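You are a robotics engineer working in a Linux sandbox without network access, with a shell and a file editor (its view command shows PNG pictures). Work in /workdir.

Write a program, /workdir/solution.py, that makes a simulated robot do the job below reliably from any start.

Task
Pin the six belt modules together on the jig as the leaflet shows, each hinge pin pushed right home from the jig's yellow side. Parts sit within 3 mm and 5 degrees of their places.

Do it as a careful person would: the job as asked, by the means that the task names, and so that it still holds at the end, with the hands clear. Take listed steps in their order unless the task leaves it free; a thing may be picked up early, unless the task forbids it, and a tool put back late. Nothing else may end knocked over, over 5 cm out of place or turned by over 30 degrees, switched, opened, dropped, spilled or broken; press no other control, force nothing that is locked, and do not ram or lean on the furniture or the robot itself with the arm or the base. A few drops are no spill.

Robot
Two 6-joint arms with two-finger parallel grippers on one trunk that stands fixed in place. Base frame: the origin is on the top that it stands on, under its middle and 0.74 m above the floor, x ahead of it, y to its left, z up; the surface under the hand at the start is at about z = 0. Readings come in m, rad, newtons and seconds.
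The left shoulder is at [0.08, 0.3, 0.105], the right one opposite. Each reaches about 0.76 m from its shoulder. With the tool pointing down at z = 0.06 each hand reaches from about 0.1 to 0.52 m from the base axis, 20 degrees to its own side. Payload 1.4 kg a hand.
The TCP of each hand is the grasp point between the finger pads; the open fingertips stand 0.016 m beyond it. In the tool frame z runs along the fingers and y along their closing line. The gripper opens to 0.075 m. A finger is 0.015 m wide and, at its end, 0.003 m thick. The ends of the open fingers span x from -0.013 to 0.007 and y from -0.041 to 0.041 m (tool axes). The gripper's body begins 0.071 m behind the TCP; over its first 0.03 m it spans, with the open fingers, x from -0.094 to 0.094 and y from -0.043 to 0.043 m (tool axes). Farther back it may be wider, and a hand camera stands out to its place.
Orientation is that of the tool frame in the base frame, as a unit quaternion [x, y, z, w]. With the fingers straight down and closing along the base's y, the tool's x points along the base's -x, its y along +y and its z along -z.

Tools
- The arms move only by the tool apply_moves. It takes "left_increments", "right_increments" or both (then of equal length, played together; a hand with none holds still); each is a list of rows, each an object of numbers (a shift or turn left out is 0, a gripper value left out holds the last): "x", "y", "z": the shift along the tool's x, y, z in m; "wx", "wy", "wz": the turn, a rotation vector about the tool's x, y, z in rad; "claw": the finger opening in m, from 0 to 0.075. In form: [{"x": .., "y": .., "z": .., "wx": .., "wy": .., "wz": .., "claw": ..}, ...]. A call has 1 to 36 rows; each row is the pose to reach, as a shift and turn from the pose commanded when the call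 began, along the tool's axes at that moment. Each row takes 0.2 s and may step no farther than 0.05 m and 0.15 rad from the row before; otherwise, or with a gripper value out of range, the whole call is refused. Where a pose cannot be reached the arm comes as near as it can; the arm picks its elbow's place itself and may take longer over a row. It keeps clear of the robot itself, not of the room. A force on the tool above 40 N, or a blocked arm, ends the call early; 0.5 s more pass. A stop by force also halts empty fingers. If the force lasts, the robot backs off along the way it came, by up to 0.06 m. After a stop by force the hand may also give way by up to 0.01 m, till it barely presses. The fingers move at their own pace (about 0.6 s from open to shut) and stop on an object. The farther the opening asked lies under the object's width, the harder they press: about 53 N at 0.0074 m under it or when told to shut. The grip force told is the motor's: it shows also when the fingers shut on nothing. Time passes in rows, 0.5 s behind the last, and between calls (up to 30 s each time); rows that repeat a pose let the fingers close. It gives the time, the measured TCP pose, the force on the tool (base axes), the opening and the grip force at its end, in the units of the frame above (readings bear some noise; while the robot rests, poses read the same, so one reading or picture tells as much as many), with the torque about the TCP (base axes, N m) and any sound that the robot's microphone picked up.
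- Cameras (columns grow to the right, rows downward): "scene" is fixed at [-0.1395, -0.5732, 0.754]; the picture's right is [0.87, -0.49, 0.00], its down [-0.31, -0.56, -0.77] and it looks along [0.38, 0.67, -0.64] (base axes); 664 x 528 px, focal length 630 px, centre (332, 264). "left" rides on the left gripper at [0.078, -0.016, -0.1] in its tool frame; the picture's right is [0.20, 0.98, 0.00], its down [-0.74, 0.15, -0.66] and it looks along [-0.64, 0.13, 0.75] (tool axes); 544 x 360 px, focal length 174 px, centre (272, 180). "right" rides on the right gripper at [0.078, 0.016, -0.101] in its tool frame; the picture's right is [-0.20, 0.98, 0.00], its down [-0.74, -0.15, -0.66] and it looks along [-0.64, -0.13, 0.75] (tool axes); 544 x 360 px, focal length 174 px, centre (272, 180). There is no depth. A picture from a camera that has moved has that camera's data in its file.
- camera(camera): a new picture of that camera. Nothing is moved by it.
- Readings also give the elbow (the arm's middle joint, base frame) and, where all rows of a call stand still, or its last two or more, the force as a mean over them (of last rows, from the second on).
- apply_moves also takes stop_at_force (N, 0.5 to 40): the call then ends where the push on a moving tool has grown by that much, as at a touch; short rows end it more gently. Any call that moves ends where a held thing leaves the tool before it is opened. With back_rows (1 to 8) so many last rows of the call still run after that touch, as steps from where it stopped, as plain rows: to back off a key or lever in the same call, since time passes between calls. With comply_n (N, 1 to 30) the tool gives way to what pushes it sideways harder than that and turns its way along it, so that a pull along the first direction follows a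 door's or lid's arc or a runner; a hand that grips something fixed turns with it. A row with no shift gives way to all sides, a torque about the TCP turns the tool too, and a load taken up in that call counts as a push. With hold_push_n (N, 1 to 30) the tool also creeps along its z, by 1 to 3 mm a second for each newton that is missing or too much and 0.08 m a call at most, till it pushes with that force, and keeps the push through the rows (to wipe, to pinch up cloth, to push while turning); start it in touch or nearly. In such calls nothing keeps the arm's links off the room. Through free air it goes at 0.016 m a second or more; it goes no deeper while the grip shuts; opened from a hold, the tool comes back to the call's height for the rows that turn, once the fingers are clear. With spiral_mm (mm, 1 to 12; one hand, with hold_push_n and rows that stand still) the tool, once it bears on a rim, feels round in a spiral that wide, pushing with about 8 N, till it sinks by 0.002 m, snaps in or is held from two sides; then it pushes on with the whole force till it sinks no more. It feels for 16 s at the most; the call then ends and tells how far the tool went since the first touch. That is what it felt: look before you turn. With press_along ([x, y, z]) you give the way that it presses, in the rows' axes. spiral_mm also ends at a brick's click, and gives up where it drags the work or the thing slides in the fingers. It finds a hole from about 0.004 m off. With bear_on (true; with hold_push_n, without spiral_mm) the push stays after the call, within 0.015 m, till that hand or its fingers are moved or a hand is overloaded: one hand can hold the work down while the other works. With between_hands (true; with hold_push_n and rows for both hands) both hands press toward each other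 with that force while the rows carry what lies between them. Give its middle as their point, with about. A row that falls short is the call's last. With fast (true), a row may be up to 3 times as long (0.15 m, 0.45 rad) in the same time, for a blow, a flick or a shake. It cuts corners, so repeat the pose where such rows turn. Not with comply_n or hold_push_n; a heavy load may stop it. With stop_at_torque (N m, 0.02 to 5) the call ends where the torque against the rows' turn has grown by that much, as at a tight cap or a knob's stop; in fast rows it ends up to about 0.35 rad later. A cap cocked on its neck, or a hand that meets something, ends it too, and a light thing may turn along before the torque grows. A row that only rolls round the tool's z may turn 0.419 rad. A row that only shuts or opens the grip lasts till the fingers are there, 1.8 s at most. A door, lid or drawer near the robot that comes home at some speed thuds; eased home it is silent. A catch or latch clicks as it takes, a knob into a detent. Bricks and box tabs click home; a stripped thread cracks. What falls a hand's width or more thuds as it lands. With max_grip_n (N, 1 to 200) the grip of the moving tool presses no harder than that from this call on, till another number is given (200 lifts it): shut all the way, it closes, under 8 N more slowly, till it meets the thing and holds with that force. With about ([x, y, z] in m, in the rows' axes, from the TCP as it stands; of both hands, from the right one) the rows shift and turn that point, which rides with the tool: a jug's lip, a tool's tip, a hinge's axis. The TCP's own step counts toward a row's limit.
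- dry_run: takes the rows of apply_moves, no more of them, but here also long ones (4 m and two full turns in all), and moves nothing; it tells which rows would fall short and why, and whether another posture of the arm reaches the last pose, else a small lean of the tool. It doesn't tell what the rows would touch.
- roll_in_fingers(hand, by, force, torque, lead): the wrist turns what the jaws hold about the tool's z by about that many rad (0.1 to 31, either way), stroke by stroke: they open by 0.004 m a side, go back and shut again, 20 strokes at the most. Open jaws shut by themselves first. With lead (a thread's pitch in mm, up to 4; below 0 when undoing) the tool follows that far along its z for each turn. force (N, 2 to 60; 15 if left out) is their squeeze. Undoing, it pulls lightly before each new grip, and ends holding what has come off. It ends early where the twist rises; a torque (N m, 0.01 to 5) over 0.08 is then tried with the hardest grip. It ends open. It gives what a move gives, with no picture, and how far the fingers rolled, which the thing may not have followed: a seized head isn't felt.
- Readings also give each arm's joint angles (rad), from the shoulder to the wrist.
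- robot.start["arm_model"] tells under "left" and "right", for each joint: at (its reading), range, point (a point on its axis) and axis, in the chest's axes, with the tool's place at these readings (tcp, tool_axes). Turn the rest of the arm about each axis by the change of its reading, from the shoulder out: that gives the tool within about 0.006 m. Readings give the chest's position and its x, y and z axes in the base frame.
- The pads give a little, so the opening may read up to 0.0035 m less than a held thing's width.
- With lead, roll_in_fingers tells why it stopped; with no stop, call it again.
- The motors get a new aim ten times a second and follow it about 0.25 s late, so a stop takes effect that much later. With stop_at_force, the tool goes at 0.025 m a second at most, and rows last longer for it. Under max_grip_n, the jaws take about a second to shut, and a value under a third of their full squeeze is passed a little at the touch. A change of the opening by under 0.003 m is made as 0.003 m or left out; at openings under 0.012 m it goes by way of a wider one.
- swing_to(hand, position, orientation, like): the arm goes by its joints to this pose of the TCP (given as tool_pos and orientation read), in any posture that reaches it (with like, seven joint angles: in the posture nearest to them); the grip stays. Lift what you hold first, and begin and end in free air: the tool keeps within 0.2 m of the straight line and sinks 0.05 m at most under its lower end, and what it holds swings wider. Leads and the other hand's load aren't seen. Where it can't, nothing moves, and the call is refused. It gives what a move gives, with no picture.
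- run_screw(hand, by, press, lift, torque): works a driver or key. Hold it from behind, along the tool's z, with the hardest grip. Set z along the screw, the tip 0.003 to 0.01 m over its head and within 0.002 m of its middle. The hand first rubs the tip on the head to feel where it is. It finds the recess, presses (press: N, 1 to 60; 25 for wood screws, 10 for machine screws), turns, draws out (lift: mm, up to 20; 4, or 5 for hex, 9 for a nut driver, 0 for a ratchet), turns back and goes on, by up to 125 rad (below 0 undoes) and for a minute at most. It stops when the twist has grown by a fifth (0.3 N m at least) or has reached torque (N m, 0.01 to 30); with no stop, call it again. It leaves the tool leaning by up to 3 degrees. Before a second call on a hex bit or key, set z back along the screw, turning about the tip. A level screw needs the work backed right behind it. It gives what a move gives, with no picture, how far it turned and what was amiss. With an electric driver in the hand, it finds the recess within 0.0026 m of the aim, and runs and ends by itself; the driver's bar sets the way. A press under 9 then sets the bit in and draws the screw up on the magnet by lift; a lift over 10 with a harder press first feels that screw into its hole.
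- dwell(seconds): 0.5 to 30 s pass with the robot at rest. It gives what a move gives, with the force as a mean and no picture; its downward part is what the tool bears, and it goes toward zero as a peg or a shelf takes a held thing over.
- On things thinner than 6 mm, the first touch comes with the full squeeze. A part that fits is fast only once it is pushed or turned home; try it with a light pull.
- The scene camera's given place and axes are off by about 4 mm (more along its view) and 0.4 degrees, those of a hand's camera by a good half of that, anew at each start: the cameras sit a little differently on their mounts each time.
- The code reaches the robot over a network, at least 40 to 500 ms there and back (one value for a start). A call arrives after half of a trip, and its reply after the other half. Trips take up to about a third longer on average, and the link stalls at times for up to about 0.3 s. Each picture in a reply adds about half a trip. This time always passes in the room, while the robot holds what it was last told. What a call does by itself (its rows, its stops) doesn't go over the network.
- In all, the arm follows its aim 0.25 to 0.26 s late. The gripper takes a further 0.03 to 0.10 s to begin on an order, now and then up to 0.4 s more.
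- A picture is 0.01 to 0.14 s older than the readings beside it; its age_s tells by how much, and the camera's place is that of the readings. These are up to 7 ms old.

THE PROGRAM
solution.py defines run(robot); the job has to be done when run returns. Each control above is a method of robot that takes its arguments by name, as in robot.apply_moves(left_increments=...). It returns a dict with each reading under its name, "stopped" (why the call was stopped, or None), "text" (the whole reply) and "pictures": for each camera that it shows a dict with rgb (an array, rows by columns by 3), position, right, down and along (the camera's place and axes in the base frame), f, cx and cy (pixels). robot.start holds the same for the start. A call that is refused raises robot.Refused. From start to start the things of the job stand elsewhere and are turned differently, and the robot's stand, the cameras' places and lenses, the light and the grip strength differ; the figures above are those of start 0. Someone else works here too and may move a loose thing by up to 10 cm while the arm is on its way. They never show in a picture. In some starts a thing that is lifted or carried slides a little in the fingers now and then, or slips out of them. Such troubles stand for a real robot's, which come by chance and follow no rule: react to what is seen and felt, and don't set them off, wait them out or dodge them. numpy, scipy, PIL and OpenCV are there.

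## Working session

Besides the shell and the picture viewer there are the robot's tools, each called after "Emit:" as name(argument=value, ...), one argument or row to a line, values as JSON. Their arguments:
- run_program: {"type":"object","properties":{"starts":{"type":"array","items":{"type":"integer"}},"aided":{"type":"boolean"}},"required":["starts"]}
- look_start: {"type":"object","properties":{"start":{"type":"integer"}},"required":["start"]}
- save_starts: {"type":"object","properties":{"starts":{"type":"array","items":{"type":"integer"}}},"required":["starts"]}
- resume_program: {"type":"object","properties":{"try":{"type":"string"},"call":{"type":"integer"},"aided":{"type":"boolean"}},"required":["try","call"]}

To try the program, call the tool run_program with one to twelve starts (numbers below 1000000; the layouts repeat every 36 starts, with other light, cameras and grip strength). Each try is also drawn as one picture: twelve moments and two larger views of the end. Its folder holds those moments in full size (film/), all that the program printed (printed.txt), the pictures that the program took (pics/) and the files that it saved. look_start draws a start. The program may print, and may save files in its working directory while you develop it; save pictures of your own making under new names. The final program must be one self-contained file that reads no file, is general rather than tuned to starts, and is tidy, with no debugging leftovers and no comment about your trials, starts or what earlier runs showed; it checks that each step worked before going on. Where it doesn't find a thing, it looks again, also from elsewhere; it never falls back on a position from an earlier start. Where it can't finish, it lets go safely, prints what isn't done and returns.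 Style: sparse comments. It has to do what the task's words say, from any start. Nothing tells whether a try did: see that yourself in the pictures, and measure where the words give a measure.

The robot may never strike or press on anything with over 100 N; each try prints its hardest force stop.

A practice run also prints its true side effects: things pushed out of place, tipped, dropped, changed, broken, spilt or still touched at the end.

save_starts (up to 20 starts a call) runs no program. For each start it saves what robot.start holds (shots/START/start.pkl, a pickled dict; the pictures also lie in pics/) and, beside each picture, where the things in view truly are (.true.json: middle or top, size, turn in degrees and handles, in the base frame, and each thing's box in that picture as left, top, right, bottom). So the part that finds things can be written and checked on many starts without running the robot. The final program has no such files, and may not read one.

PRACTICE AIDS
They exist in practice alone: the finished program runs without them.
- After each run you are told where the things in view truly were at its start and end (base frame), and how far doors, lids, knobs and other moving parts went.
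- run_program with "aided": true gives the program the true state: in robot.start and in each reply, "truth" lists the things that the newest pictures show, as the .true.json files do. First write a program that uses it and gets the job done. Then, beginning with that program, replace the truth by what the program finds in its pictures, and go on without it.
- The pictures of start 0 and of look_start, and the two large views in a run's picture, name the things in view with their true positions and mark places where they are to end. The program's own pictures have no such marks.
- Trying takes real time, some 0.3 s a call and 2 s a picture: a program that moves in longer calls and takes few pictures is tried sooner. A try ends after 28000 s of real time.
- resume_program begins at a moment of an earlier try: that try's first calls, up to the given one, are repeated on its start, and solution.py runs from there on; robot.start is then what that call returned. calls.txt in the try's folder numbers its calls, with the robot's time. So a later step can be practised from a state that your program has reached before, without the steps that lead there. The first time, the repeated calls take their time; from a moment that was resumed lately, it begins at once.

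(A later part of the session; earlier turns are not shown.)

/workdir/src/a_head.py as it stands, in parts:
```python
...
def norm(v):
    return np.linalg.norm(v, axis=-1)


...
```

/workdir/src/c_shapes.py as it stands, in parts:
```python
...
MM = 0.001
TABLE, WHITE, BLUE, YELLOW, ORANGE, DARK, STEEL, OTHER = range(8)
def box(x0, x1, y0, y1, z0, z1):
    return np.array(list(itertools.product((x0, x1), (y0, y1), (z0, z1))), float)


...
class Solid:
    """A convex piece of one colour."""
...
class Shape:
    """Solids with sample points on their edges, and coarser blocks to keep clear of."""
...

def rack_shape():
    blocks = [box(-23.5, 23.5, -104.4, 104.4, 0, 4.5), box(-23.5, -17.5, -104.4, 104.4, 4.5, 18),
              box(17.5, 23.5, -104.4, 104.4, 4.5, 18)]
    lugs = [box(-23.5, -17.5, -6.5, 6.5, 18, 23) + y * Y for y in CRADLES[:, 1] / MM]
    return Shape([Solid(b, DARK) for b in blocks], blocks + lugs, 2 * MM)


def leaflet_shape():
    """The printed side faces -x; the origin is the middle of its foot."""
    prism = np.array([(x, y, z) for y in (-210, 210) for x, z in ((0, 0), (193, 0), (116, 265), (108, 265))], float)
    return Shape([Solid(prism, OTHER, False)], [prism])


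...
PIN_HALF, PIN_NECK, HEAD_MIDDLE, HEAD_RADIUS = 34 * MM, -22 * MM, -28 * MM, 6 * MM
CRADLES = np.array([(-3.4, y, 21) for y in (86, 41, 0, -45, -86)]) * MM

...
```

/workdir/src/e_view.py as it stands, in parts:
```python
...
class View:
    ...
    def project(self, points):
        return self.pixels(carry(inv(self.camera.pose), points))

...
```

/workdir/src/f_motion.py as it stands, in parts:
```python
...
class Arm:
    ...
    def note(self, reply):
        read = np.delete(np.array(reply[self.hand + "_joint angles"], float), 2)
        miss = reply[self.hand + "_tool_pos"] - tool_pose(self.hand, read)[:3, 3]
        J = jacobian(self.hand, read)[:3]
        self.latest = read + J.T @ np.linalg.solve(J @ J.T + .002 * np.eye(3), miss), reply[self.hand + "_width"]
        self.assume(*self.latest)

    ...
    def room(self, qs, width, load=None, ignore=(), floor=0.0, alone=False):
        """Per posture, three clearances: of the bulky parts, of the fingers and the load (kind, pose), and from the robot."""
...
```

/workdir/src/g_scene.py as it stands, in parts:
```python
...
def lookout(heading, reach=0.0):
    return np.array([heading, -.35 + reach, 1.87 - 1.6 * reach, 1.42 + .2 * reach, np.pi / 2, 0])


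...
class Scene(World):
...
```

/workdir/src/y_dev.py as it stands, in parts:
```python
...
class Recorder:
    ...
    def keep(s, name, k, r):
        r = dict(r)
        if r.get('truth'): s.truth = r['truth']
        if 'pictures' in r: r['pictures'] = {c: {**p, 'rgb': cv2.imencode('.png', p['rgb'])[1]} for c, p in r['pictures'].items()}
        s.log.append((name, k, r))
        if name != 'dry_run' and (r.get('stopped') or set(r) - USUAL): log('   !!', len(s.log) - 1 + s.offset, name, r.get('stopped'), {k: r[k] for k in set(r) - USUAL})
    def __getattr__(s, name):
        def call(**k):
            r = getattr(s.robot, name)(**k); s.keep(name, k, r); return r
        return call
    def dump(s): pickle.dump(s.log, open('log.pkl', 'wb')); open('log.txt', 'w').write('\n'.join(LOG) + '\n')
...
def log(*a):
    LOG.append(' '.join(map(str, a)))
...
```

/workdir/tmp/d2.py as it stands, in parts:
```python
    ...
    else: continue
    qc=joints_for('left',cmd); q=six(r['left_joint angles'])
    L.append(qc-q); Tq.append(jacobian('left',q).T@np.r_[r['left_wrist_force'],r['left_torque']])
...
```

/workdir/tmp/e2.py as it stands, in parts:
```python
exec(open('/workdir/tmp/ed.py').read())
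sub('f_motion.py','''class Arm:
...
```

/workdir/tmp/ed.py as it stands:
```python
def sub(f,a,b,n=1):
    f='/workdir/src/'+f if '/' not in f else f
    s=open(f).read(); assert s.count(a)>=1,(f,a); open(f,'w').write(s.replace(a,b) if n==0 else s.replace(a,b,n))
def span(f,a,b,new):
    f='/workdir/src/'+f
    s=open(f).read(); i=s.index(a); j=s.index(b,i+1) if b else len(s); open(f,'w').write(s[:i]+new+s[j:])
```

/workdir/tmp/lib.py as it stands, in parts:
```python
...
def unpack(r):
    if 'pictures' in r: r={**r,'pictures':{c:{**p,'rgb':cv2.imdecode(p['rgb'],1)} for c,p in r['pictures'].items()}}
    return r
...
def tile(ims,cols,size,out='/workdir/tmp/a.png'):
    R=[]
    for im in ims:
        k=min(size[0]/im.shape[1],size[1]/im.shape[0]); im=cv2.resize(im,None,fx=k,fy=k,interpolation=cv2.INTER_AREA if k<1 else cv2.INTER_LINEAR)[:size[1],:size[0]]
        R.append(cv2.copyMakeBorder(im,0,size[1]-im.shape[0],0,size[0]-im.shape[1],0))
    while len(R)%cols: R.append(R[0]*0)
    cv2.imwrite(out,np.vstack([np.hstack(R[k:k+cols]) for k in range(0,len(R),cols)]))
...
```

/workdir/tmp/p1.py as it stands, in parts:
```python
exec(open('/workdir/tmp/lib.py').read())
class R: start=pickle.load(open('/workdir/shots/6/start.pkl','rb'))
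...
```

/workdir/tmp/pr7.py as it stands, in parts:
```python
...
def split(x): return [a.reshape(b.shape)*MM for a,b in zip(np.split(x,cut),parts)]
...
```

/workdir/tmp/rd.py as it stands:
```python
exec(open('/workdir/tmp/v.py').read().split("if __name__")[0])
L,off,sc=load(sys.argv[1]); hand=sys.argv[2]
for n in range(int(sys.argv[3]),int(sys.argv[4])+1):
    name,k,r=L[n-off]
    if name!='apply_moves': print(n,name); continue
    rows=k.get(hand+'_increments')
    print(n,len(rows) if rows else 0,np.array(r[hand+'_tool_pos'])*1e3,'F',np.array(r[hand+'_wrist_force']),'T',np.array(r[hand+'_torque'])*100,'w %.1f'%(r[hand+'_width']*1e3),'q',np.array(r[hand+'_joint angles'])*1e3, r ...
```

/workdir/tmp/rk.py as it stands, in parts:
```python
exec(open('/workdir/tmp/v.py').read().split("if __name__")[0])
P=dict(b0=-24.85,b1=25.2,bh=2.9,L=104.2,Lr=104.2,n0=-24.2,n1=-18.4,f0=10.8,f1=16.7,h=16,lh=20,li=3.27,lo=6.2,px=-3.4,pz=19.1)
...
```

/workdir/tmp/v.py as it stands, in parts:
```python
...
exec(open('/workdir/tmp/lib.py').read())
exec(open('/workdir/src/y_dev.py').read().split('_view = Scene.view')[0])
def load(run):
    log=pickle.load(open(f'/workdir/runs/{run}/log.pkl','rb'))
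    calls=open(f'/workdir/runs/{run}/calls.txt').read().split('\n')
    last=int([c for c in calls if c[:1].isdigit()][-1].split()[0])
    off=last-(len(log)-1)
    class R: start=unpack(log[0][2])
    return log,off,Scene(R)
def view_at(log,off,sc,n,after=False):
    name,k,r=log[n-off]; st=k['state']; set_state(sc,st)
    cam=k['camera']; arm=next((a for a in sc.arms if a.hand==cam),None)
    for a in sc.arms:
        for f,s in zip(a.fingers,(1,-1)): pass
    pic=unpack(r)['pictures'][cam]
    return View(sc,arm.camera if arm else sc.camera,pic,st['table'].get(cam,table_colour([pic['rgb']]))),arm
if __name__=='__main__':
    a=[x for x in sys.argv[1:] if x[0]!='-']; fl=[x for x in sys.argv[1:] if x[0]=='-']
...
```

View /workdir/tmp/a.png

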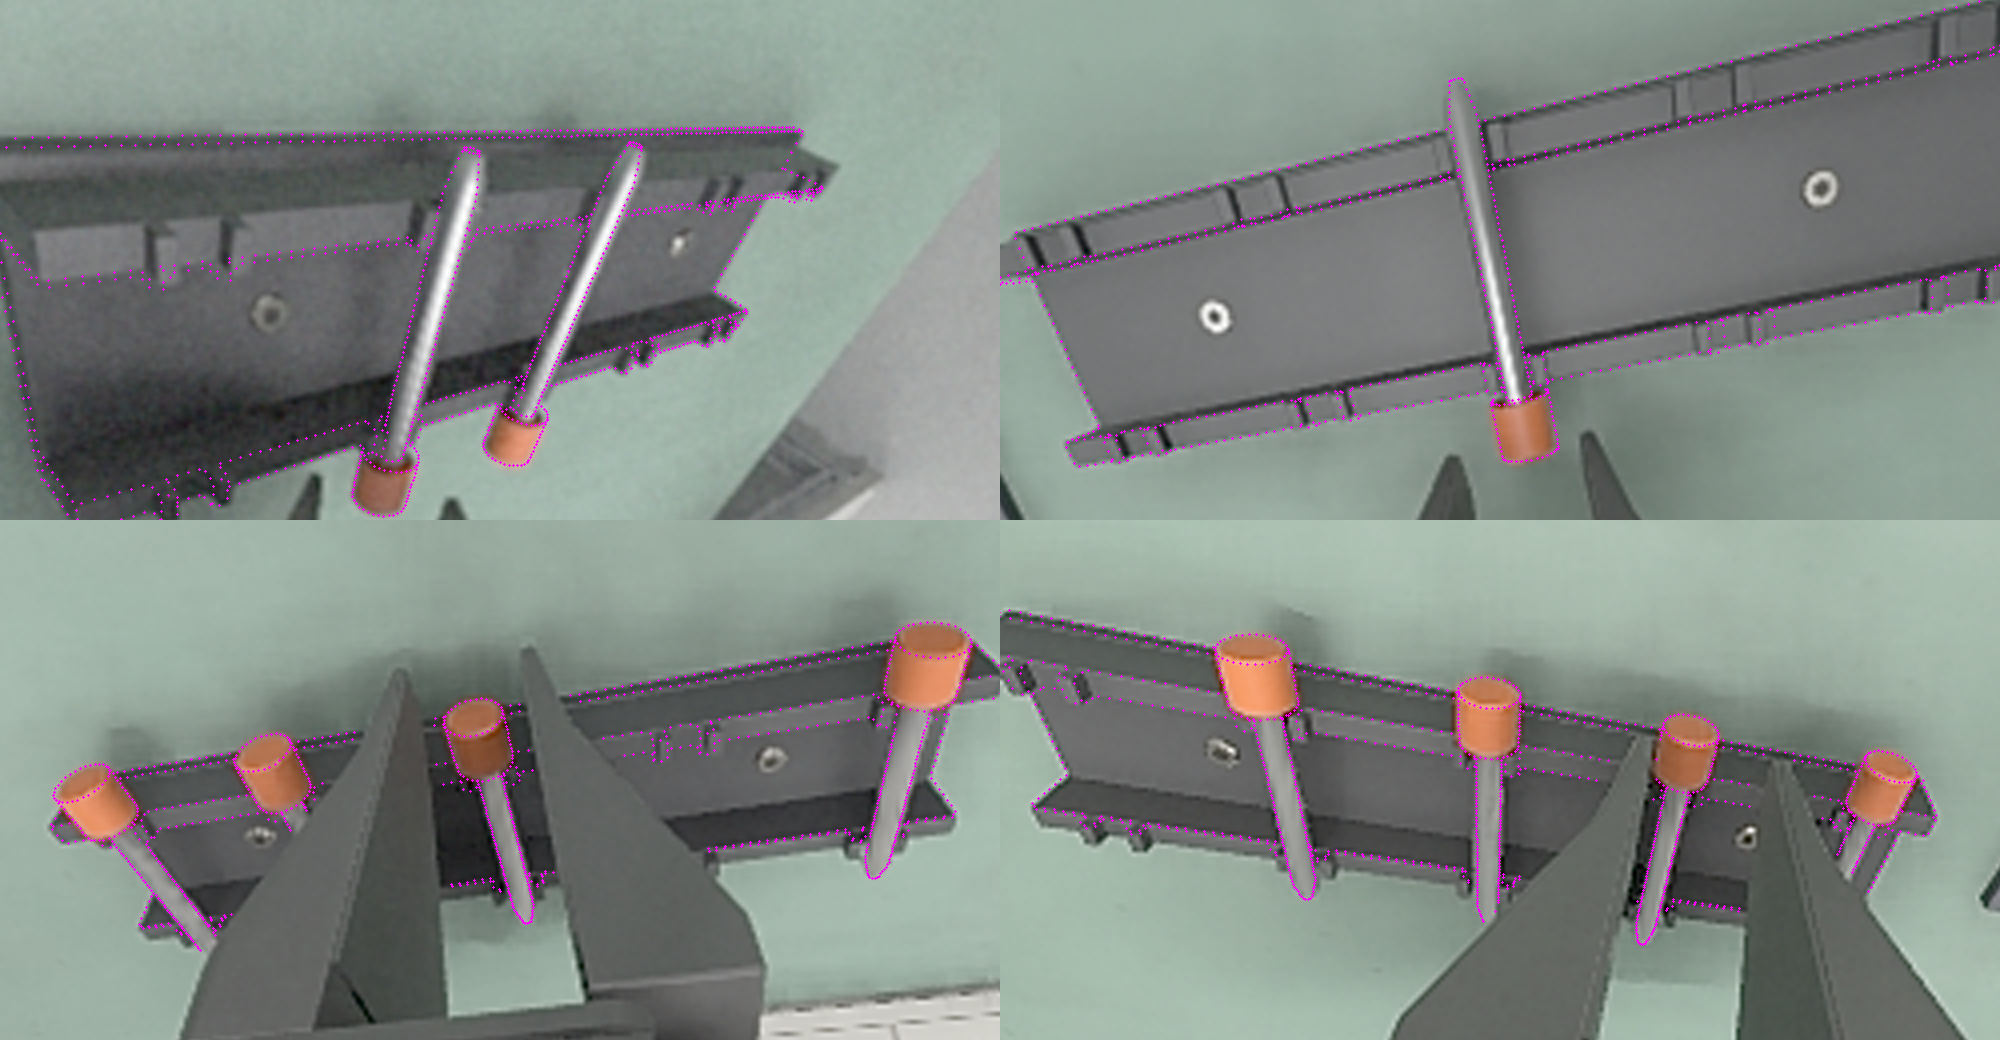

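```bash
cd /workdir && sed -i "s/^P=dict.*/P=dict(b0=-24.3,b1=26.2,bh=2.9,L=104.5,Lr=104.4,n0=-23.8,n1=-18,f0=16.3,f1=22.3,h=16.3,lh=20,li=3.3,lo=6.2,px=-3.4,pz=19.6)/" tmp/rk.py && OMP_NUM_THREADS=1 python3 tmp/rk.py | tail -4
```

```text
0.802 {'b0': -24.1, 'b1': 26.53, 'bh': 2.81, 'L': 104.69, 'Lr': 104.5, 'n0': -23.65, 'n1': -17.78, 'f0': 17.34, 'f1': 22.94, 'h': 16.2, 'lh': 19.87, 'li': 3.61, 'lo': 6.09, 'px': -3.4, 'pz': 19.74}
0.802 {'b0': -24.1, 'b1': 26.52, 'bh': 2.83, 'L': 104.68, 'Lr': 104.5, 'n0': -23.66, 'n1': -17.79, 'f0': 17.34, 'f1': 22.94, 'h': 16.23, 'lh': 19.93, 'li': 3.61, 'lo': 6.09, 'px': -3.4, 'pz': 19.76}
0.804 {'b0': -24.1, 'b1': 26.51, 'bh': 2.84, 'L': 104.68, 'Lr': 104.5, 'n0': -23.67, 'n1': -17.8, 'f0': 17.33, 'f1': 22.94, 'h': 16.24, 'lh': 19.96, 'li': 3.62, 'lo': 6.09, 'px': -3.4, 'pz': 19.77}
[81.3 71.9 78.3 73.3 72.3 58.2 73.5 87.7 84.6 88.6 83.9 87.7 87.9 81.3 76.2 73.8 84.7 84.1 82.2 85.9 81.6 90.1]
```

View /workdir/tmp/a.png

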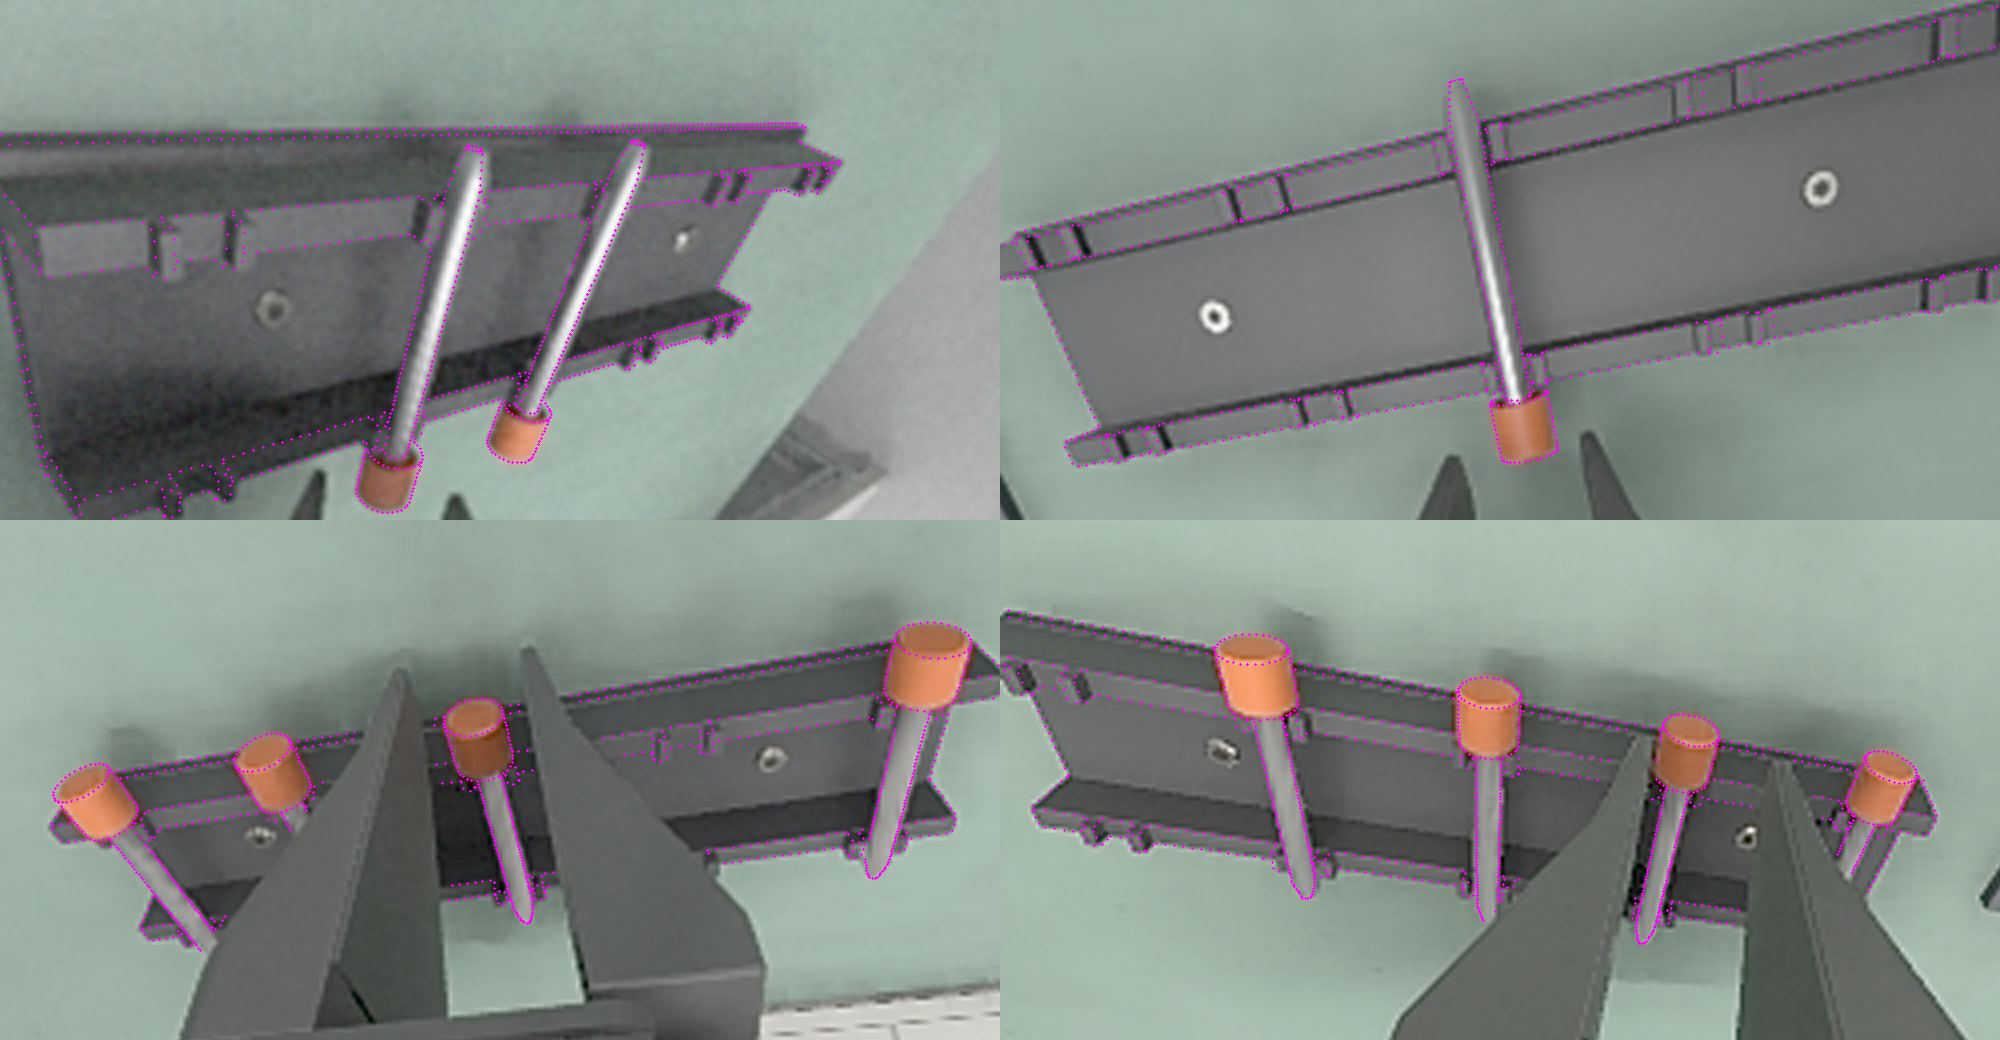

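```bash
cd /workdir && python3 - <<'EOF'
exec(open('/workdir/tmp/ed.py').read())
span('c_shapes.py','def rack_shape','def leaflet_shape','''def rack_shape():
    rails = (-23.7, -17.8), (17.3, 23)
    blocks = [box(-24.1, 26.5, -104.6, 104.6, .8, 3.7)] + [box(*x, -104.5, 104.5, 3.7, 17.1) for x in rails]
    middles = [y * Y for y in CRADLES[:, 1] / MM]
    lugs = [box(*x, 3.6 * side, 6.1 * side, 17.1, 20.8) + y for x in rails for y in middles for side in (1, -1)]
    return Shape([Solid(b, DARK) for b in blocks + lugs], blocks + [box(*rails[0], -6.5, 6.5, 17, 22) + y for y in middles], 2 * MM)


''')
sub('c_shapes.py','(-3.4, y, 21)','(-3.4, y, 20.6)')
EOF
grep -n "camera" runs/022_start150/calls.txt | head -3; grep -A14 "width 0.012[59]" runs/022_start150/log.txt | grep "rack\|width" | cut -c1-60; cat > tmp/cr.py <<'EOF'
"""cr.py run x,y,z radius_mm n...: raw crops round a world point"""
exec(open('/workdir/tmp/v.py').read().split("if __name__")[0])
L,off,sc=load(sys.argv[1]); ims=[]
for a in sys.argv[2:]:
    if ',' in a: *p,r=[float(x)*MM for x in a.split(',')]; continue
    v,arm=view_at(L,off,sc,int(a)); c=v.project(np.array([p]))[0]; R=int(r/norm(np.array(p)-v.camera.place)*v.focal)
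    im=cv2.getRectSubPix(v.rgb[:,:,::-1].copy(),(2*R,2*R),tuple(map(float,c))); im=cv2.resize(((im/255.)**.65*255).astype(np.uint8),(480,480),interpolation=cv2.INTER_CUBIC)
    cv2.putText(im,a,(5,20),0,.7,(0,255,255),2); ims.append(im)
tile(ims,min(len(ims),4),(480,480))
EOF
```

```text
7:7 14.5 s camera
10:10 17.8 s camera
13:13 21.1 s camera
   width 0.0125
      [254] rack ok e0.73 c0.95 n1158 [ 0.4  0.7 -0.8  0.2 -
      [256] rack ok e0.60 c0.92 n1141 [ 2.6  5.9  3.9 -6.3 -
   found pin [ 267.5 -493.4   21. ] [100.   -0.7  -0. ] rack
      [265] rack ok e0.82 c0.97 n1205 [-2.3 -1.2 -2.1  4.7 -
      [267] rack ok e0.81 c0.96 n1342 [ 1.1 -0.7  0.6  1.8 -
      [269] rack ok e0.83 c0.95 n1430 [-0.9  0.3 -0.6  0.8 -
   width 0.0129
      [274] rack ok e0.79 c0.92 n691 [-0.2  2.   1.2 -0.7 -1
      [276] rack ok e0.80 c0.95 n1186 [-0.7 -1.3 -0.3  6.   
   found pin [ 267.  -579.4   21. ] [100.  -1.   0.] rack
      [285] rack ok e0.87 c0.95 n1091 [-1.8 -0.9 -1.   4.5 -
      [287] rack ok e0.86 c0.96 n1133 [-0.2  0.3  0.3  1.4 -
      [289] rack ok e0.86 c0.95 n1160 [-1.5 -0.3 -0.1  0.4 -
   width 0.0106
   width 0.0125
      [401] rack ok e0.87 c0.95 n743 [ 1.1  0.4  1.2 -0.7 -0
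      [403] rack ok e0.58 c0.92 n401 [ 2.8  5.9  3.6 -4.4 -9
      [407] rack ok e0.88 c0.97 n830 [-1.2 -0.9  0.9  4.5 -0
      [409] rack ok e0.87 c0.96 n951 [-0.8 -0.9  0.6  1.2 -0
      [411] rack ok e0.84 c0.95 n1006 [-1.4 -0.7  0.7 -0.4  
```

```bash
cd /workdir && python3 - <<'EOF'
exec(open('/workdir/tmp/ed.py').read())
sub('y_dev.py','''            r = getattr(s.robot, name)(**k); s.keep(name, k, r); return r
''','''            try: r = getattr(s.robot, name)(**k)
            except s.Refused as why:
                s.log.append(('refused ' + name, k, {'text': str(why)})); log('   !! refused', len(s.log) - 1 + s.offset, name, str(why)[:200]); raise
            s.keep(name, k, r); return r
''')
EOF
python3 tmp/cr.py 022_start150 250,-493,21,40 249 254 256 250,-580,21,40 269 274 276 396 401
```

```text
(no output)
```

View /workdir/tmp/a.png

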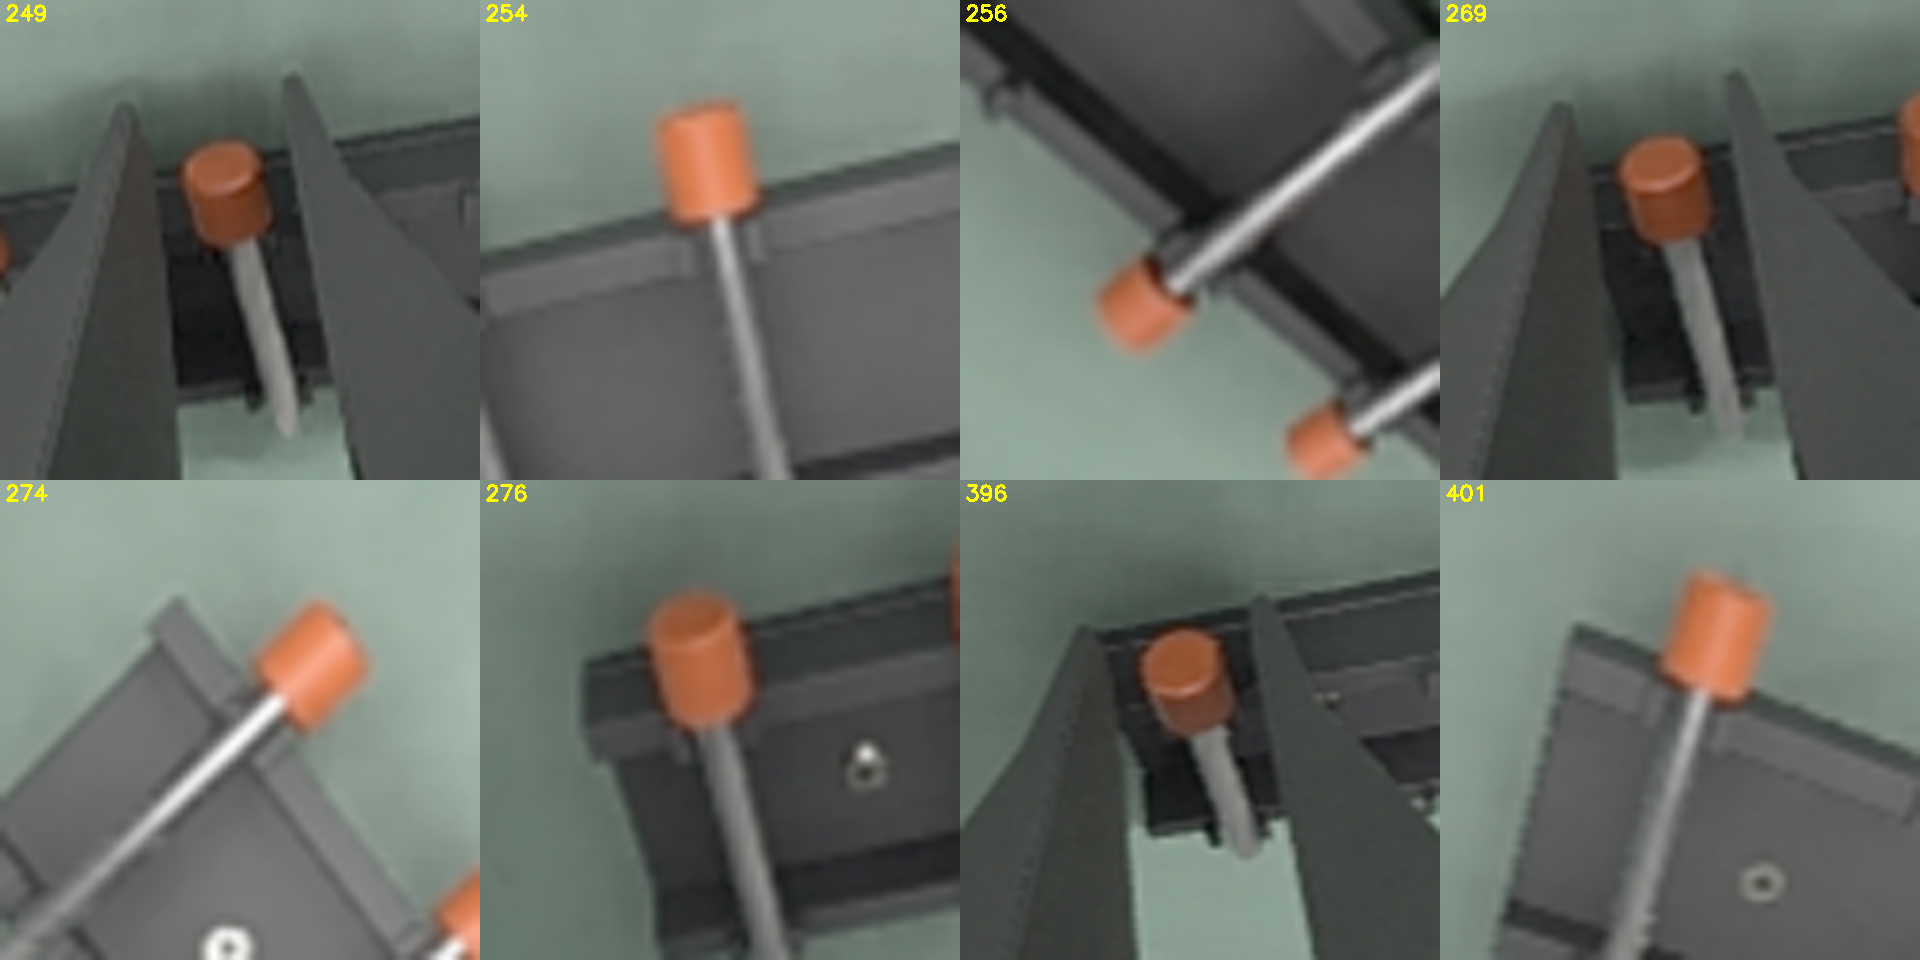

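```bash
cd /workdir && head -c 1500 runs/022_start146/log.txt; head -12 runs/022_start146/calls.txt | cut -c1-400;  echo; grep -A3 -B6 "joint 4 at" runs/022_start153/log.txt | cut -c1-330 | head -40
```

```text
1 3.0 s apply_moves
2 6.0 s apply_moves

   seat -0.0015 [ 0.4  0.3 -2.  -0.1 -1.7  3.3]
      [155] jig ok e0.84 c0.92 n1547 [-0.6  1.4  0.3 -2.   2.3  0.8]
      [155] rack ok e0.85 c0.95 n461 [-0.  -0.  -0.1  0.2 -0.2 -0.4]
      [155] 1 ok e0.90 c0.89 n293 
   seated True [-0.3  0.1  0.5 -3.1 -2.7 -4.3]
CHECKPOINT pin 2 is not home 155
   !! 160 apply_moves None {'left hand out of reach, approached as far as the arm can': 'row 2 (row 2: joint 4 at its end (1 is at the shoulder); short by 0.009 m and 0.052 rad)'}
TROUBLE pin 2 is not home the left arm was stopped: out of reach
CHECKPOINT pin 2 is not home 160
   !! 161 apply_moves None {'left hand out of reach, approached as far as the arm can': 'row 4 (row 4: joint 4 at its end (1 is at the shoulder); short by 0.013 m and 0.07 rad)'}
TROUBLE pin 2 is not home the left arm was stopped: out of reach
CHECKPOINT pin 2 is not home 161
   refused right (np.int64(26), np.int64(13))
--
   miss [ 0.5 -0.1 -0.1  0.5  0.3 -1.7]
   pushed [  5.2   0.6  -0.3   2.4 -21.9   2.1]
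      [280] jig ok e0.90 c0.92 n2582 [-0.7  0.1  0.2 -1.5  1.5  0.1]
      [280] 4 ok e0.99 c0.77 n35 
   pin out -0.965872227999709 1.0 [-0.  -0.2 -0.  -0.   0.1  5.4]
CHECKPOINT pin 3 is not home 280
   !! 281 apply_moves None {'left hand out of reach, approached as far as the arm can': 'row 10 (row 10: joint 4 at its end (1 is at the shoulder); short by 0.024 m and 0.052 rad)'}
TROUBLE pin 3 is not home the left arm was stopped: out of reach
CHECKPOINT pin 3 is not home 281
   !! 282 apply_moves None {'left hand out of reach, approached as far as the arm can': 'row 1 (row 1: joint 4 at its end (1 is at the shoulder); short by 0.011 m and 0.017 rad)'}
TROUBLE pin 3 is not home the left arm was stopped: out of reach
CHECKPOINT pin 3 is not home 282
   !! 284 apply_moves None {'left hand out of reach, approached as far as the arm can': 'row 1 (row 1: joint 4 at its end (1 is at the shoulder); short by 0.013 m and 0.017 rad)'}
TROUBLE pin 3 is not home the left arm was stopped: out of reach
CHECKPOINT pin 3 is not home 284
   refused right (np.int64(0), np.int64(214))
--
      [460] 2 ok e0.86 c0.88 n309 
   seated True [ 0.4  0.1 -0.4 -5.7 -1.8 33.7]
      [460] 4 ok e0.83 c0.79 n42 
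   pin out -1.1283995394153479 0.9594211 [-0.  -0.1  0.  -0.  -0.6  5.6]
      [460] 1 ok e0.91 c0.89 n222 
   seated True [  0.3   0.2   0.1 -12.3  -2.3  15.9]
   !! 461 apply_moves None {'left hand out of reach, approached as far as the arm can': 'row 22 (row 22: joint 4 at its end (1 is at the shoulder); short by 0.017 m and 0.07 rad)'}
```

```bash
cd /workdir && sed -n '/CHECKPOINT pin/,$p' runs/022_start149/log.txt | grep -v "^      \[.* ok\|miss\|load True [01]\|fed [0-9]\|seat \|at part\|seated True" | cut -c1-260 | uniq | tail -60
```

```text
CHECKPOINT pin 4 is not home 369
PLAN 4 [ 258.4 -528.4   20.8] right 0.68 turn 3 grip 3 variant 5 rest None []
   width 0.0106
   fed to 21.947025062870246
   pin out 24.926732961648852 0.9942322 [ 0.   0.2 -0.2 -0.  -3.4 -9.8]
PUSH 3 left 0.24 lean 0 roll -15 yaw 180
   pushed [-0.2  1.   0.3  3.6  1.  -1.2]
   pin out -0.6326243372743179 0.9979072 [-0.  -0.2 -0.   0.   0.   9.8]
CHECKPOINT pin 3 is not home 421
PLAN 4 [ 259.4 -441.9   21.2] right 0.61 turn 3 grip 4 variant 7 rest None []
   width 0.0106
   fed to 21.673577114112273
   pin out 22.417431619191547 0.9842405 [ 0.   0.3 -0.1 -0.  -1.2 -8.5]
PUSH 2 left 0.2 lean 10 roll -15 yaw 270
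   pushed [-0.3 -0.2  0.1  0.3 -1.5 -0.9]
   pin out -1.3728587592004016 0.9959359 [-0.  -0.1  0.1  0.   2.   4.6]
CHECKPOINT pin 2 is not home 473
TROUBLE pin 2 is not home a move was refused: row 1 steps farther than a row can; nothing moved
CHECKPOINT pin 2 is not home 473
TROUBLE pin 2 is not home a move was refused: row 1 steps farther than a row can; nothing moved
CHECKPOINT pin 2 is not home 473
TROUBLE pin 2 is not home a move was refused: row 1 steps farther than a row can; nothing moved
CHECKPOINT pin 2 is not home 474
TROUBLE pin 2 is not home a move was refused: row 1 steps farther than a row can; nothing moved
CHECKPOINT pin 2 is not home 475
TROUBLE pin 2 is not home a move was refused: row 1 steps farther than a row can; nothing moved
CHECKPOINT pin 2 is not home 477
TROUBLE pin 2 is not home a move was refused: row 1 steps farther than a row can; nothing moved
CHECKPOINT pin 2 is not home 479
TROUBLE pin 2 is not home a move was refused: row 1 steps farther than a row can; nothing moved
CHECKPOINT pin 2 is not home 480
TROUBLE pin 2 is not home a move was refused: row 1 steps farther than a row can; nothing moved
CHECKPOINT pin 2 is not home 481
TROUBLE pin 2 is not home a move was refused: row 1 steps farther than a row can; nothing moved
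CHECKPOINT pin 2 is not home 482
TROUBLE pin 2 is not home a move was refused: row 1 steps farther than a row can; nothing moved
CHECKPOINT pin 1 is not home 484
TROUBLE pin 1 is not home a move was refused: row 1 steps farther than a row can; nothing moved
CHECKPOINT pin 1 is not home 484
TROUBLE pin 1 is not home a move was refused: row 1 steps farther than a row can; nothing moved
CHECKPOINT pin 1 is not home 485
TROUBLE pin 1 is not home a move was refused: row 1 steps farther than a row can; nothing moved
CHECKPOINT pin 1 is not home 485
TROUBLE pin 1 is not home a move was refused: row 1 steps farther than a row can; nothing moved
CHECKPOINT pin 1 is not home 485
TROUBLE pin 1 is not home a move was refused: row 1 steps farther than a row can; nothing moved
CHECKPOINT pin 1 is not home 485
TROUBLE pin 1 is not home a move was refused: row 1 steps farther than a row can; nothing moved
CHECKPOINT pin 1 is not home 487
TROUBLE pin 1 is not home a move was refused: row 1 steps farther than a row can; nothing moved
CHECKPOINT pin 1 is not home 488
TROUBLE pin 1 is not home a move was refused: row 1 steps farther than a row can; nothing moved
CHECKPOINT pin 1 is not home 488
TROUBLE pin 1 is not home a move was refused: row 1 steps farther than a row can; nothing moved
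CHECKPOINT pin 1 is not home 490
TROUBLE pin 1 is not home a move was refused: row 1 steps farther than a row can; nothing moved
CHECKPOINT inspection 491
   pin out -0.7405182785205633 0.9956226 [-0.  -0.2  0.1  0.   2.5  7.1]
   pin out 0.3646856586790037 0.9840676 [-0.  -0.1 -0.1  0.  -1.5  7. ]
   pin out 0.3512774805604635 0.99217653 [ 0.   0.3  0.   0.  -0.  -8.4]
```

```bash
cd /workdir && python3 tmp/rd.py 022_start153 left 152 162 2>&1 | cut -c1-200; python3 - <<'EOF'
exec(open('/workdir/tmp/lib.py').read())
L=pickle.load(open('/workdir/runs/022_start149/log.pkl','rb'))
for n in range(468,482):
    name,k,r=L[n]
    if name=='apply_moves': print(n,list(k)[0][:5],len(list(k.values())[0]),np.array(r['left_joint angles'])*1e3,np.array(r['right_joint angles'])*1e3,r['stopped'])
    else: print(n,name,r['text'][:100].replace('\n',' '))
print()
L=pickle.load(open('/workdir/runs/022_start146/log.pkl','rb'))
for name,k,r in L: print(name,np.array(r['left_joint angles'])*1e3,np.array(r['right_joint angles'])*1e3)
class R: start=unpack(L[0][2])
sc=Scene(R)
for a in sc.arms: a.note(L[2][2])
a=sc.arms[0]; print(a.room(np.array([a.q,a.parked,lookout(1.25)]),.075,floor=.03)*1e3)
EOF
grep -n "dry_run" runs/022_start146/calls.txt | head -3
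```

```text
152 4 [264.9 166.8  59.4] F [ 0.6 -0.9  5.9] T [-12.   2.  -4.] w 54.0 q [ 747.  106.    0. 1998. 1121. 1618. -862.] 
153 4 [263.9 167.7  58.6] F [ 0.2  0.3 -0.8] T [ 1.  1. -1.] w 68.0 q [ 747.  105.    0. 2004. 1121. 1618. -862.] 
154 7 [264.2 167.1 118.2] F [-2.5  3.2 -3.6] T [-7. -3. -7.] w 68.0 q [ 747.   66.    0. 1805. 1356. 1618. -864.] 
155 camera
156 dry_run
157 dry_run
158 dry_run
159 28 [164.6 539.5 225.6] F [-1.9 -4.6 -5.8] T [10.  2. -9.] w 68.0 q [-1100.     5.     0.  1398.  1529.  1620.  -175.] 
160 8 [139.8 547.8 229.2] F [-0.1 -1.2 -1.2] T [ 5.  4. -1.] w 68.0 q [-1206.    -2.     0.  1389.  1531.  1618.  -138.] 
161 9 [116.3 553.7 233. ] F [ 0.6 -0.5 -1.3] T [ 4.  2. -6.] w 68.0 q [-1307.   -10.     0.  1382.  1531.  1616.  -101.] 
162 dry_run
468 left_ 2 [1300.  696.    0. 1154. 1000. 1649. -297.] [-1475.    -7.     0.  1304.  1463.  1585.     5.] None
469 left_ 2 [1293.  698.    0. 1148. 1000. 1649. -300.] [-1477.    -7.     0.  1304.  1463.  1585.     5.] None
470 left_ 16 [1295.  698.    0. 1148.  998. 1653. -300.] [-1477.    -7.     0.  1304.  1463.  1585.     5.] None
471 left_ 6 [1304.  698.    0. 1014. 1138. 1653. -290.] [-1477.    -7.     0.  1304.  1463.  1585.     5.] None
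472 left_ 4 [1302.  698.    0. 1012. 1140. 1653. -291.] [-1477.    -7.     0.  1304.  1463.  1585.     5.] None
473 camera taken
474 dry_run every row is in reach
475 dry_run every row is in reach
476 dry_run every row is in reach
477 dry_run every row is in reach
478 dry_run every row is in reach
479 dry_run every row is in reach
480 dry_run every row is in reach
481 dry_run every row is in reach

start [   7.  454.    0. 1281. 1431. 1566.    9.] [   7.  463.    0. 1253. 1450. 1566.    5.]
apply_moves [  14. -347.    0. 1869. 1415. 1571.    7.] [   7.  464.    0. 1253. 1450. 1566.    5.]
apply_moves [  14. -347.    0. 1869. 1415. 1571.    7.] [  14. -347.    0. 1868. 1412. 1571.    7.]
[[108.6  17.7  53.1]
 [135.6 203.6 136. ]
 [ 49.1  85.3  48.2]]
```

```bash
cd /workdir && sed -n '/CHECKPOINT pin/,$p' runs/022_start161/log.txt | grep -v "^      \[.* ok\|miss\|load True [01]\|fed [0-9]\|seat \|at part\|seated True" | sed 's/np.int64//g' | cut -c1-200 | uniq | tail -90
```

```text
TROUBLE pin 2 is not home the right arm was stopped: out of reach
CHECKPOINT pin 2 is not home 179
   refused right ((10), (0))
   refused right ((25), (0))
PLAN 4 [ 362.8 -390.   249.9] right 7.12 turn 0 grip 0 variant 0 rest [150.   90.    4.5] [((1), (0), (33)), ((1), (26), (33))]
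CHECKPOINT pin 2 is not home 196
   refused right ((10), (4))
PLAN 4 [ 266.4 -119.9   21.1] right 5.76 turn 3 grip 24 variant 10 rest None []
   width 0.0106
   !! 217 apply_moves None {'right hand out of reach, approached as far as the arm can': 'row 3 (row 3: the arm would meet the other arm; short by 0.004 m and 0.017 rad)'}
TROUBLE pin 2 is not home the right arm was stopped: out of reach
CHECKPOINT pin 2 is not home 218
PLAN 4 [ 361.6 -390.8  243.6] right 5.29 turn 0 grip 0 variant 10 rest None []
   fed to 21.94642481405154
   pin out 22.61136860343821 0.9754648 [-0.   0.  -0.  -0.   0.2 -3.4]
PUSH 1 left 2.28 lean -20 roll 0 yaw 270
   pushed [  2.8  -0.3  -0.8  -3.6 -11.3  -2.4]
   pin out -0.06561777326899443 0.9507611 [ 0.  -0.2  0.1 -0.   1.2  5.6]
CHECKPOINT pin 1 is not home 273
PLAN 4 [266.4   9.1  21.4] left 3.58 turn 3 grip 5 variant 3 rest None []
   width 0.0106
   fed to 22.530431244774107
   pin out 22.77964243272279 1.0 [-0.   0.2 -0.1  0.  -1.4 -6.5]
PUSH 0 left 0.64 lean 0 roll -45 yaw 90
   pushed [-1.1 -0.4  0.5  0.6  4.6 -7.4]
   pin out -0.7379358215307275 0.9971862 [ 0.  -0.2  0.  -0.   0.3  5.9]
CHECKPOINT pin 3 is not home 328
   refused right ((0), (214))
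PLAN 4 [267.3 -32.2  21.3] right 1.82 turn 3 grip 3 variant 40 rest None []
   width 0.0106
   fed to 34.79169317451747
   pin out 39.31556595635344 0.934898 [-0.   0.1  0.   0.  -0.3  3.7]
   refused right ((0), (214))
PUSH 2 right 1.08 lean 0 roll 45 yaw 180
   pushed [ 1.  -0.9 -0.6  0.6 -3.8 -1. ]
      [398] 4 FAIL e0.05 c0.26 n42 
   pin out 0.36704605236609344 0.0 [-0.   0.   0.  -0.   0.4 -1.1]
TROUBLE pin 3 is not home a pin is not in its hinge
   pin? [178.8 250.7  41.8] 1.8 0.68 37
   found pin [206.4 256.1  43.4] [100.    2.6   0. ] jig
CHECKPOINT pin 3 is not home 415
PUSH 2 right 1.14 lean 0 roll 45 yaw 180
   pushed [ 0.9 -1.  -0.2 -3.3 -3.  -4.2]
      [437] 4 FAIL e0.17 c0.26 n40 
   pin out 0.4799998440520592 0.0 [-0.   0.   0.  -0.   0.5 -1.4]
TROUBLE pin 3 is not home a pin is not in its hinge
   pin? [178.9 250.2  41.1] 1.7 0.65 37
   found pin [192.3 265.4  21.3] [ 47.4  53.5 -69.9] None
CHECKPOINT pin 3 is not home 454
   refused right ((0), (210))
PLAN 4 [269.1 -77.   21.3] right 4.53 turn 3 grip 2 variant 42 rest None []
   width 0.0106
   fed to 52.895194641723265
   fed to 52.97760255980441
   fed to 52.75320162169936
   fed to 61.772412013726466
TROUBLE pin 3 is not home a pin does not find its hole
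CHECKPOINT pin 3 is not home 534
   !! 535 apply_moves None {'right hand out of reach, approached as far as the arm can': 'row 24 (row 24: joint 4 at its end (1 is at the shoulder); short by 0.007 m and 0.052 rad)'}
TROUBLE pin 3 is not home the right arm was stopped: out of reach
CHECKPOINT pin 3 is not home 535
TROUBLE pin 3 is not home no hand can bring a part to its place
CHECKPOINT pin 3 is not home 538
   refused right ((0), (210))
TROUBLE pin 3 is not home no hand can bring a part to its place
CHECKPOINT pin 4 is not home 543
PLAN 4 [ 359.5 -392.9  261.3] right 2.38 turn 0 grip 0 variant 0 rest [150.   27.1   4.5] [((1), (0), (35)), ((1), (10), (35))]
CHECKPOINT pin 4 is not home 556
PLAN 4 [150.   27.1   4.5] right 1.2 turn 3 grip 35 variant 10 rest None []
   width 0.0104
   fed to 26.675399157152587
   pin out 23.881315794819642 0.9198821 [ 0.  -0.9 -0.4  0.1 -3.1  9.1]
PUSH 3 right 0.09 lean 0 roll 30 yaw 180
   pushed [-0.5 -0.8 -1.9 -4.8  1.5 -3.2]
      [620] 4 FAIL e0.32 c0.09 n14 
   pin out 0.7200175218538829 None [ 0.  -0.1 -0.   0.  -0.6  2.1]
CHECKPOINT pin 5 is not home 620
PLAN 4 [150.   90.    4.5] right 1.09 turn 3 grip 24 variant 8 rest None []
      [629] 4 FAIL e0.51 c0.68 n152 [-0.   0.  -0.1  0.  -0.1  0.1]
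   width 0.0106
   fed to 24.55650006723345
   pin out 24.860628590073457 0.98803467 [ 0.  -0.2 -0.   0.  -0.4  6.1]
PUSH 4 right 0.22 lean 10 roll 30 yaw 90
   pushed [ 0.2  0.2  1.8  6.2 -3.  -3.7]
   pin out -1.2090744354334715 0.97094494 [ 0.  -0.1 -0.1  0.  -1.6  4.7]
CHECKPOINT inspection 674
   pin out -1.1399248488625224 0.99800986 [ 0.  -0.3 -0.   0.1 -4.2 12.2]
   pin out 0.23056716384828313 0.9693711 [-0.   0.1  0.1  0.  -0.2 -6.2]
   pin out -0.23429742127992204 0.9858485 [ 0.  -0.4 -0.2  0.1 -4.1 12.3]
   pin out -0.7981802712120345 0.8292938 [ 0.  -0.3  0.1 -0.   1.3  9.8]
```

```bash
cd /workdir && sed -n '/CHECKPOINT pin 3 is not home 328/,/CHECKPOINT pin 3 is not home 415/p' runs/022_start161/log.txt | cut -c1-120 | tail -42; grep -c . runs/022_start161/calls.txt; python3 -c "
import pickle;print(len(pickle.load(open('/workdir/runs/022_start161/log.pkl','rb'))))"
```

```text
   miss [ 0.1  0.  -0.9 -0.8 -0.9 -1.3]
      [359] 4 ok e0.71 c0.79 n55 
   load True 0.84
      [359] jig ok e0.87 c0.89 n1480 [-0.3  0.4 -0.2  0.8 -0.4 -0.4]
      [359] rack ok e0.56 c0.97 n359 [-0.   0.  -0.  -0.  -0.1  0.2]
   miss [ 0.3 -0.1  1.2  1.   0.6  0.3]
      [361] 4 ok e0.72 c0.79 n57 
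   load True 1.05
      [361] jig ok e0.87 c0.82 n1500 [-0.  -0.1 -0.6  0.1 -0.6 -0.2]
      [361] rack ok e0.60 c0.94 n375 [-0.   0.  -0.1  0.1 -0.1  0.4]
   miss [ 0.1 -0.3 -0.4 -1.1 -1.5 -2.6]
   fed 57 [-0.2  0.2 -0.3]
   fed 53 [-1.  -0.1 -1.3]
   fed 49 [0.1 0.6 0.3]
   fed 46 [-0.2 -0.   0.3]
   fed 42 [-0.4  0.3  0.4]
   fed 38 [0.4 0.3 0.3]
   fed 34 [-0.4  0.1 -0.1]
      [369] 4 ok e0.70 c0.80 n48 
   load True 0.29
      [369] jig ok e0.89 c0.87 n2049 [ 1.3  0.  -0.7 -0.3 -1.7 -1.6]
      [369] rack ok e0.53 c0.95 n454 [ 0.4 -0.  -0.3  0.7  0.8  0.8]
   fed to 34.79169317451747
      [372] jig ok e0.88 c0.87 n2225 [-2.   1.  -0.3 -1.4  3.5 -0.8]
      [372] rack ok e0.78 c0.93 n649 [ 0.6  0.1 -0.2  0.2  1.3  0.1]
      [372] 4 ok e0.69 c0.82 n121 
   pin out 39.31556595635344 0.934898 [-0.   0.1  0.   0.  -0.3  3.7]
   refused right (np.int64(0), np.int64(214))
PUSH 2 right 1.08 lean 0 roll 45 yaw 180
      [378] jig ok e0.65 c0.91 n1001 [ 0.4  2.4  2.4  5.6  1.8 -4.6]
      [380] jig ok e0.60 c0.89 n998 [ 1.4 -0.2 -0.6  1.7  0.9 -1.4]
   miss [ 1.4 -1.  -1.1 -2.9  3.  -3.4]
      [382] jig ok e0.64 c0.90 n1041 [ 0.4 -0.1 -0.2  1.1 -0.2 -0.4]
   miss [ 0.1 -0.   0.  -0.1  2.1 -1.6]
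   pushed [ 1.  -0.9 -0.6  0.6 -3.8 -1. ]
      [398] jig ok e0.75 c0.90 n2185 [ 1.6  1.1 -1.   0.7  2.4  2.9]
      [398] 4 FAIL e0.05 c0.26 n42 
   pin out 0.36704605236609344 0.0 [-0.   0.   0.  -0.   0.4 -1.1]
TROUBLE pin 3 is not home a pin is not in its hinge
   pin? [178.8 250.7  41.8] 1.8 0.68 37
   found pin [206.4 256.1  43.4] [100.    2.6   0. ] jig
CHECKPOINT pin 3 is not home 415
683
684
```

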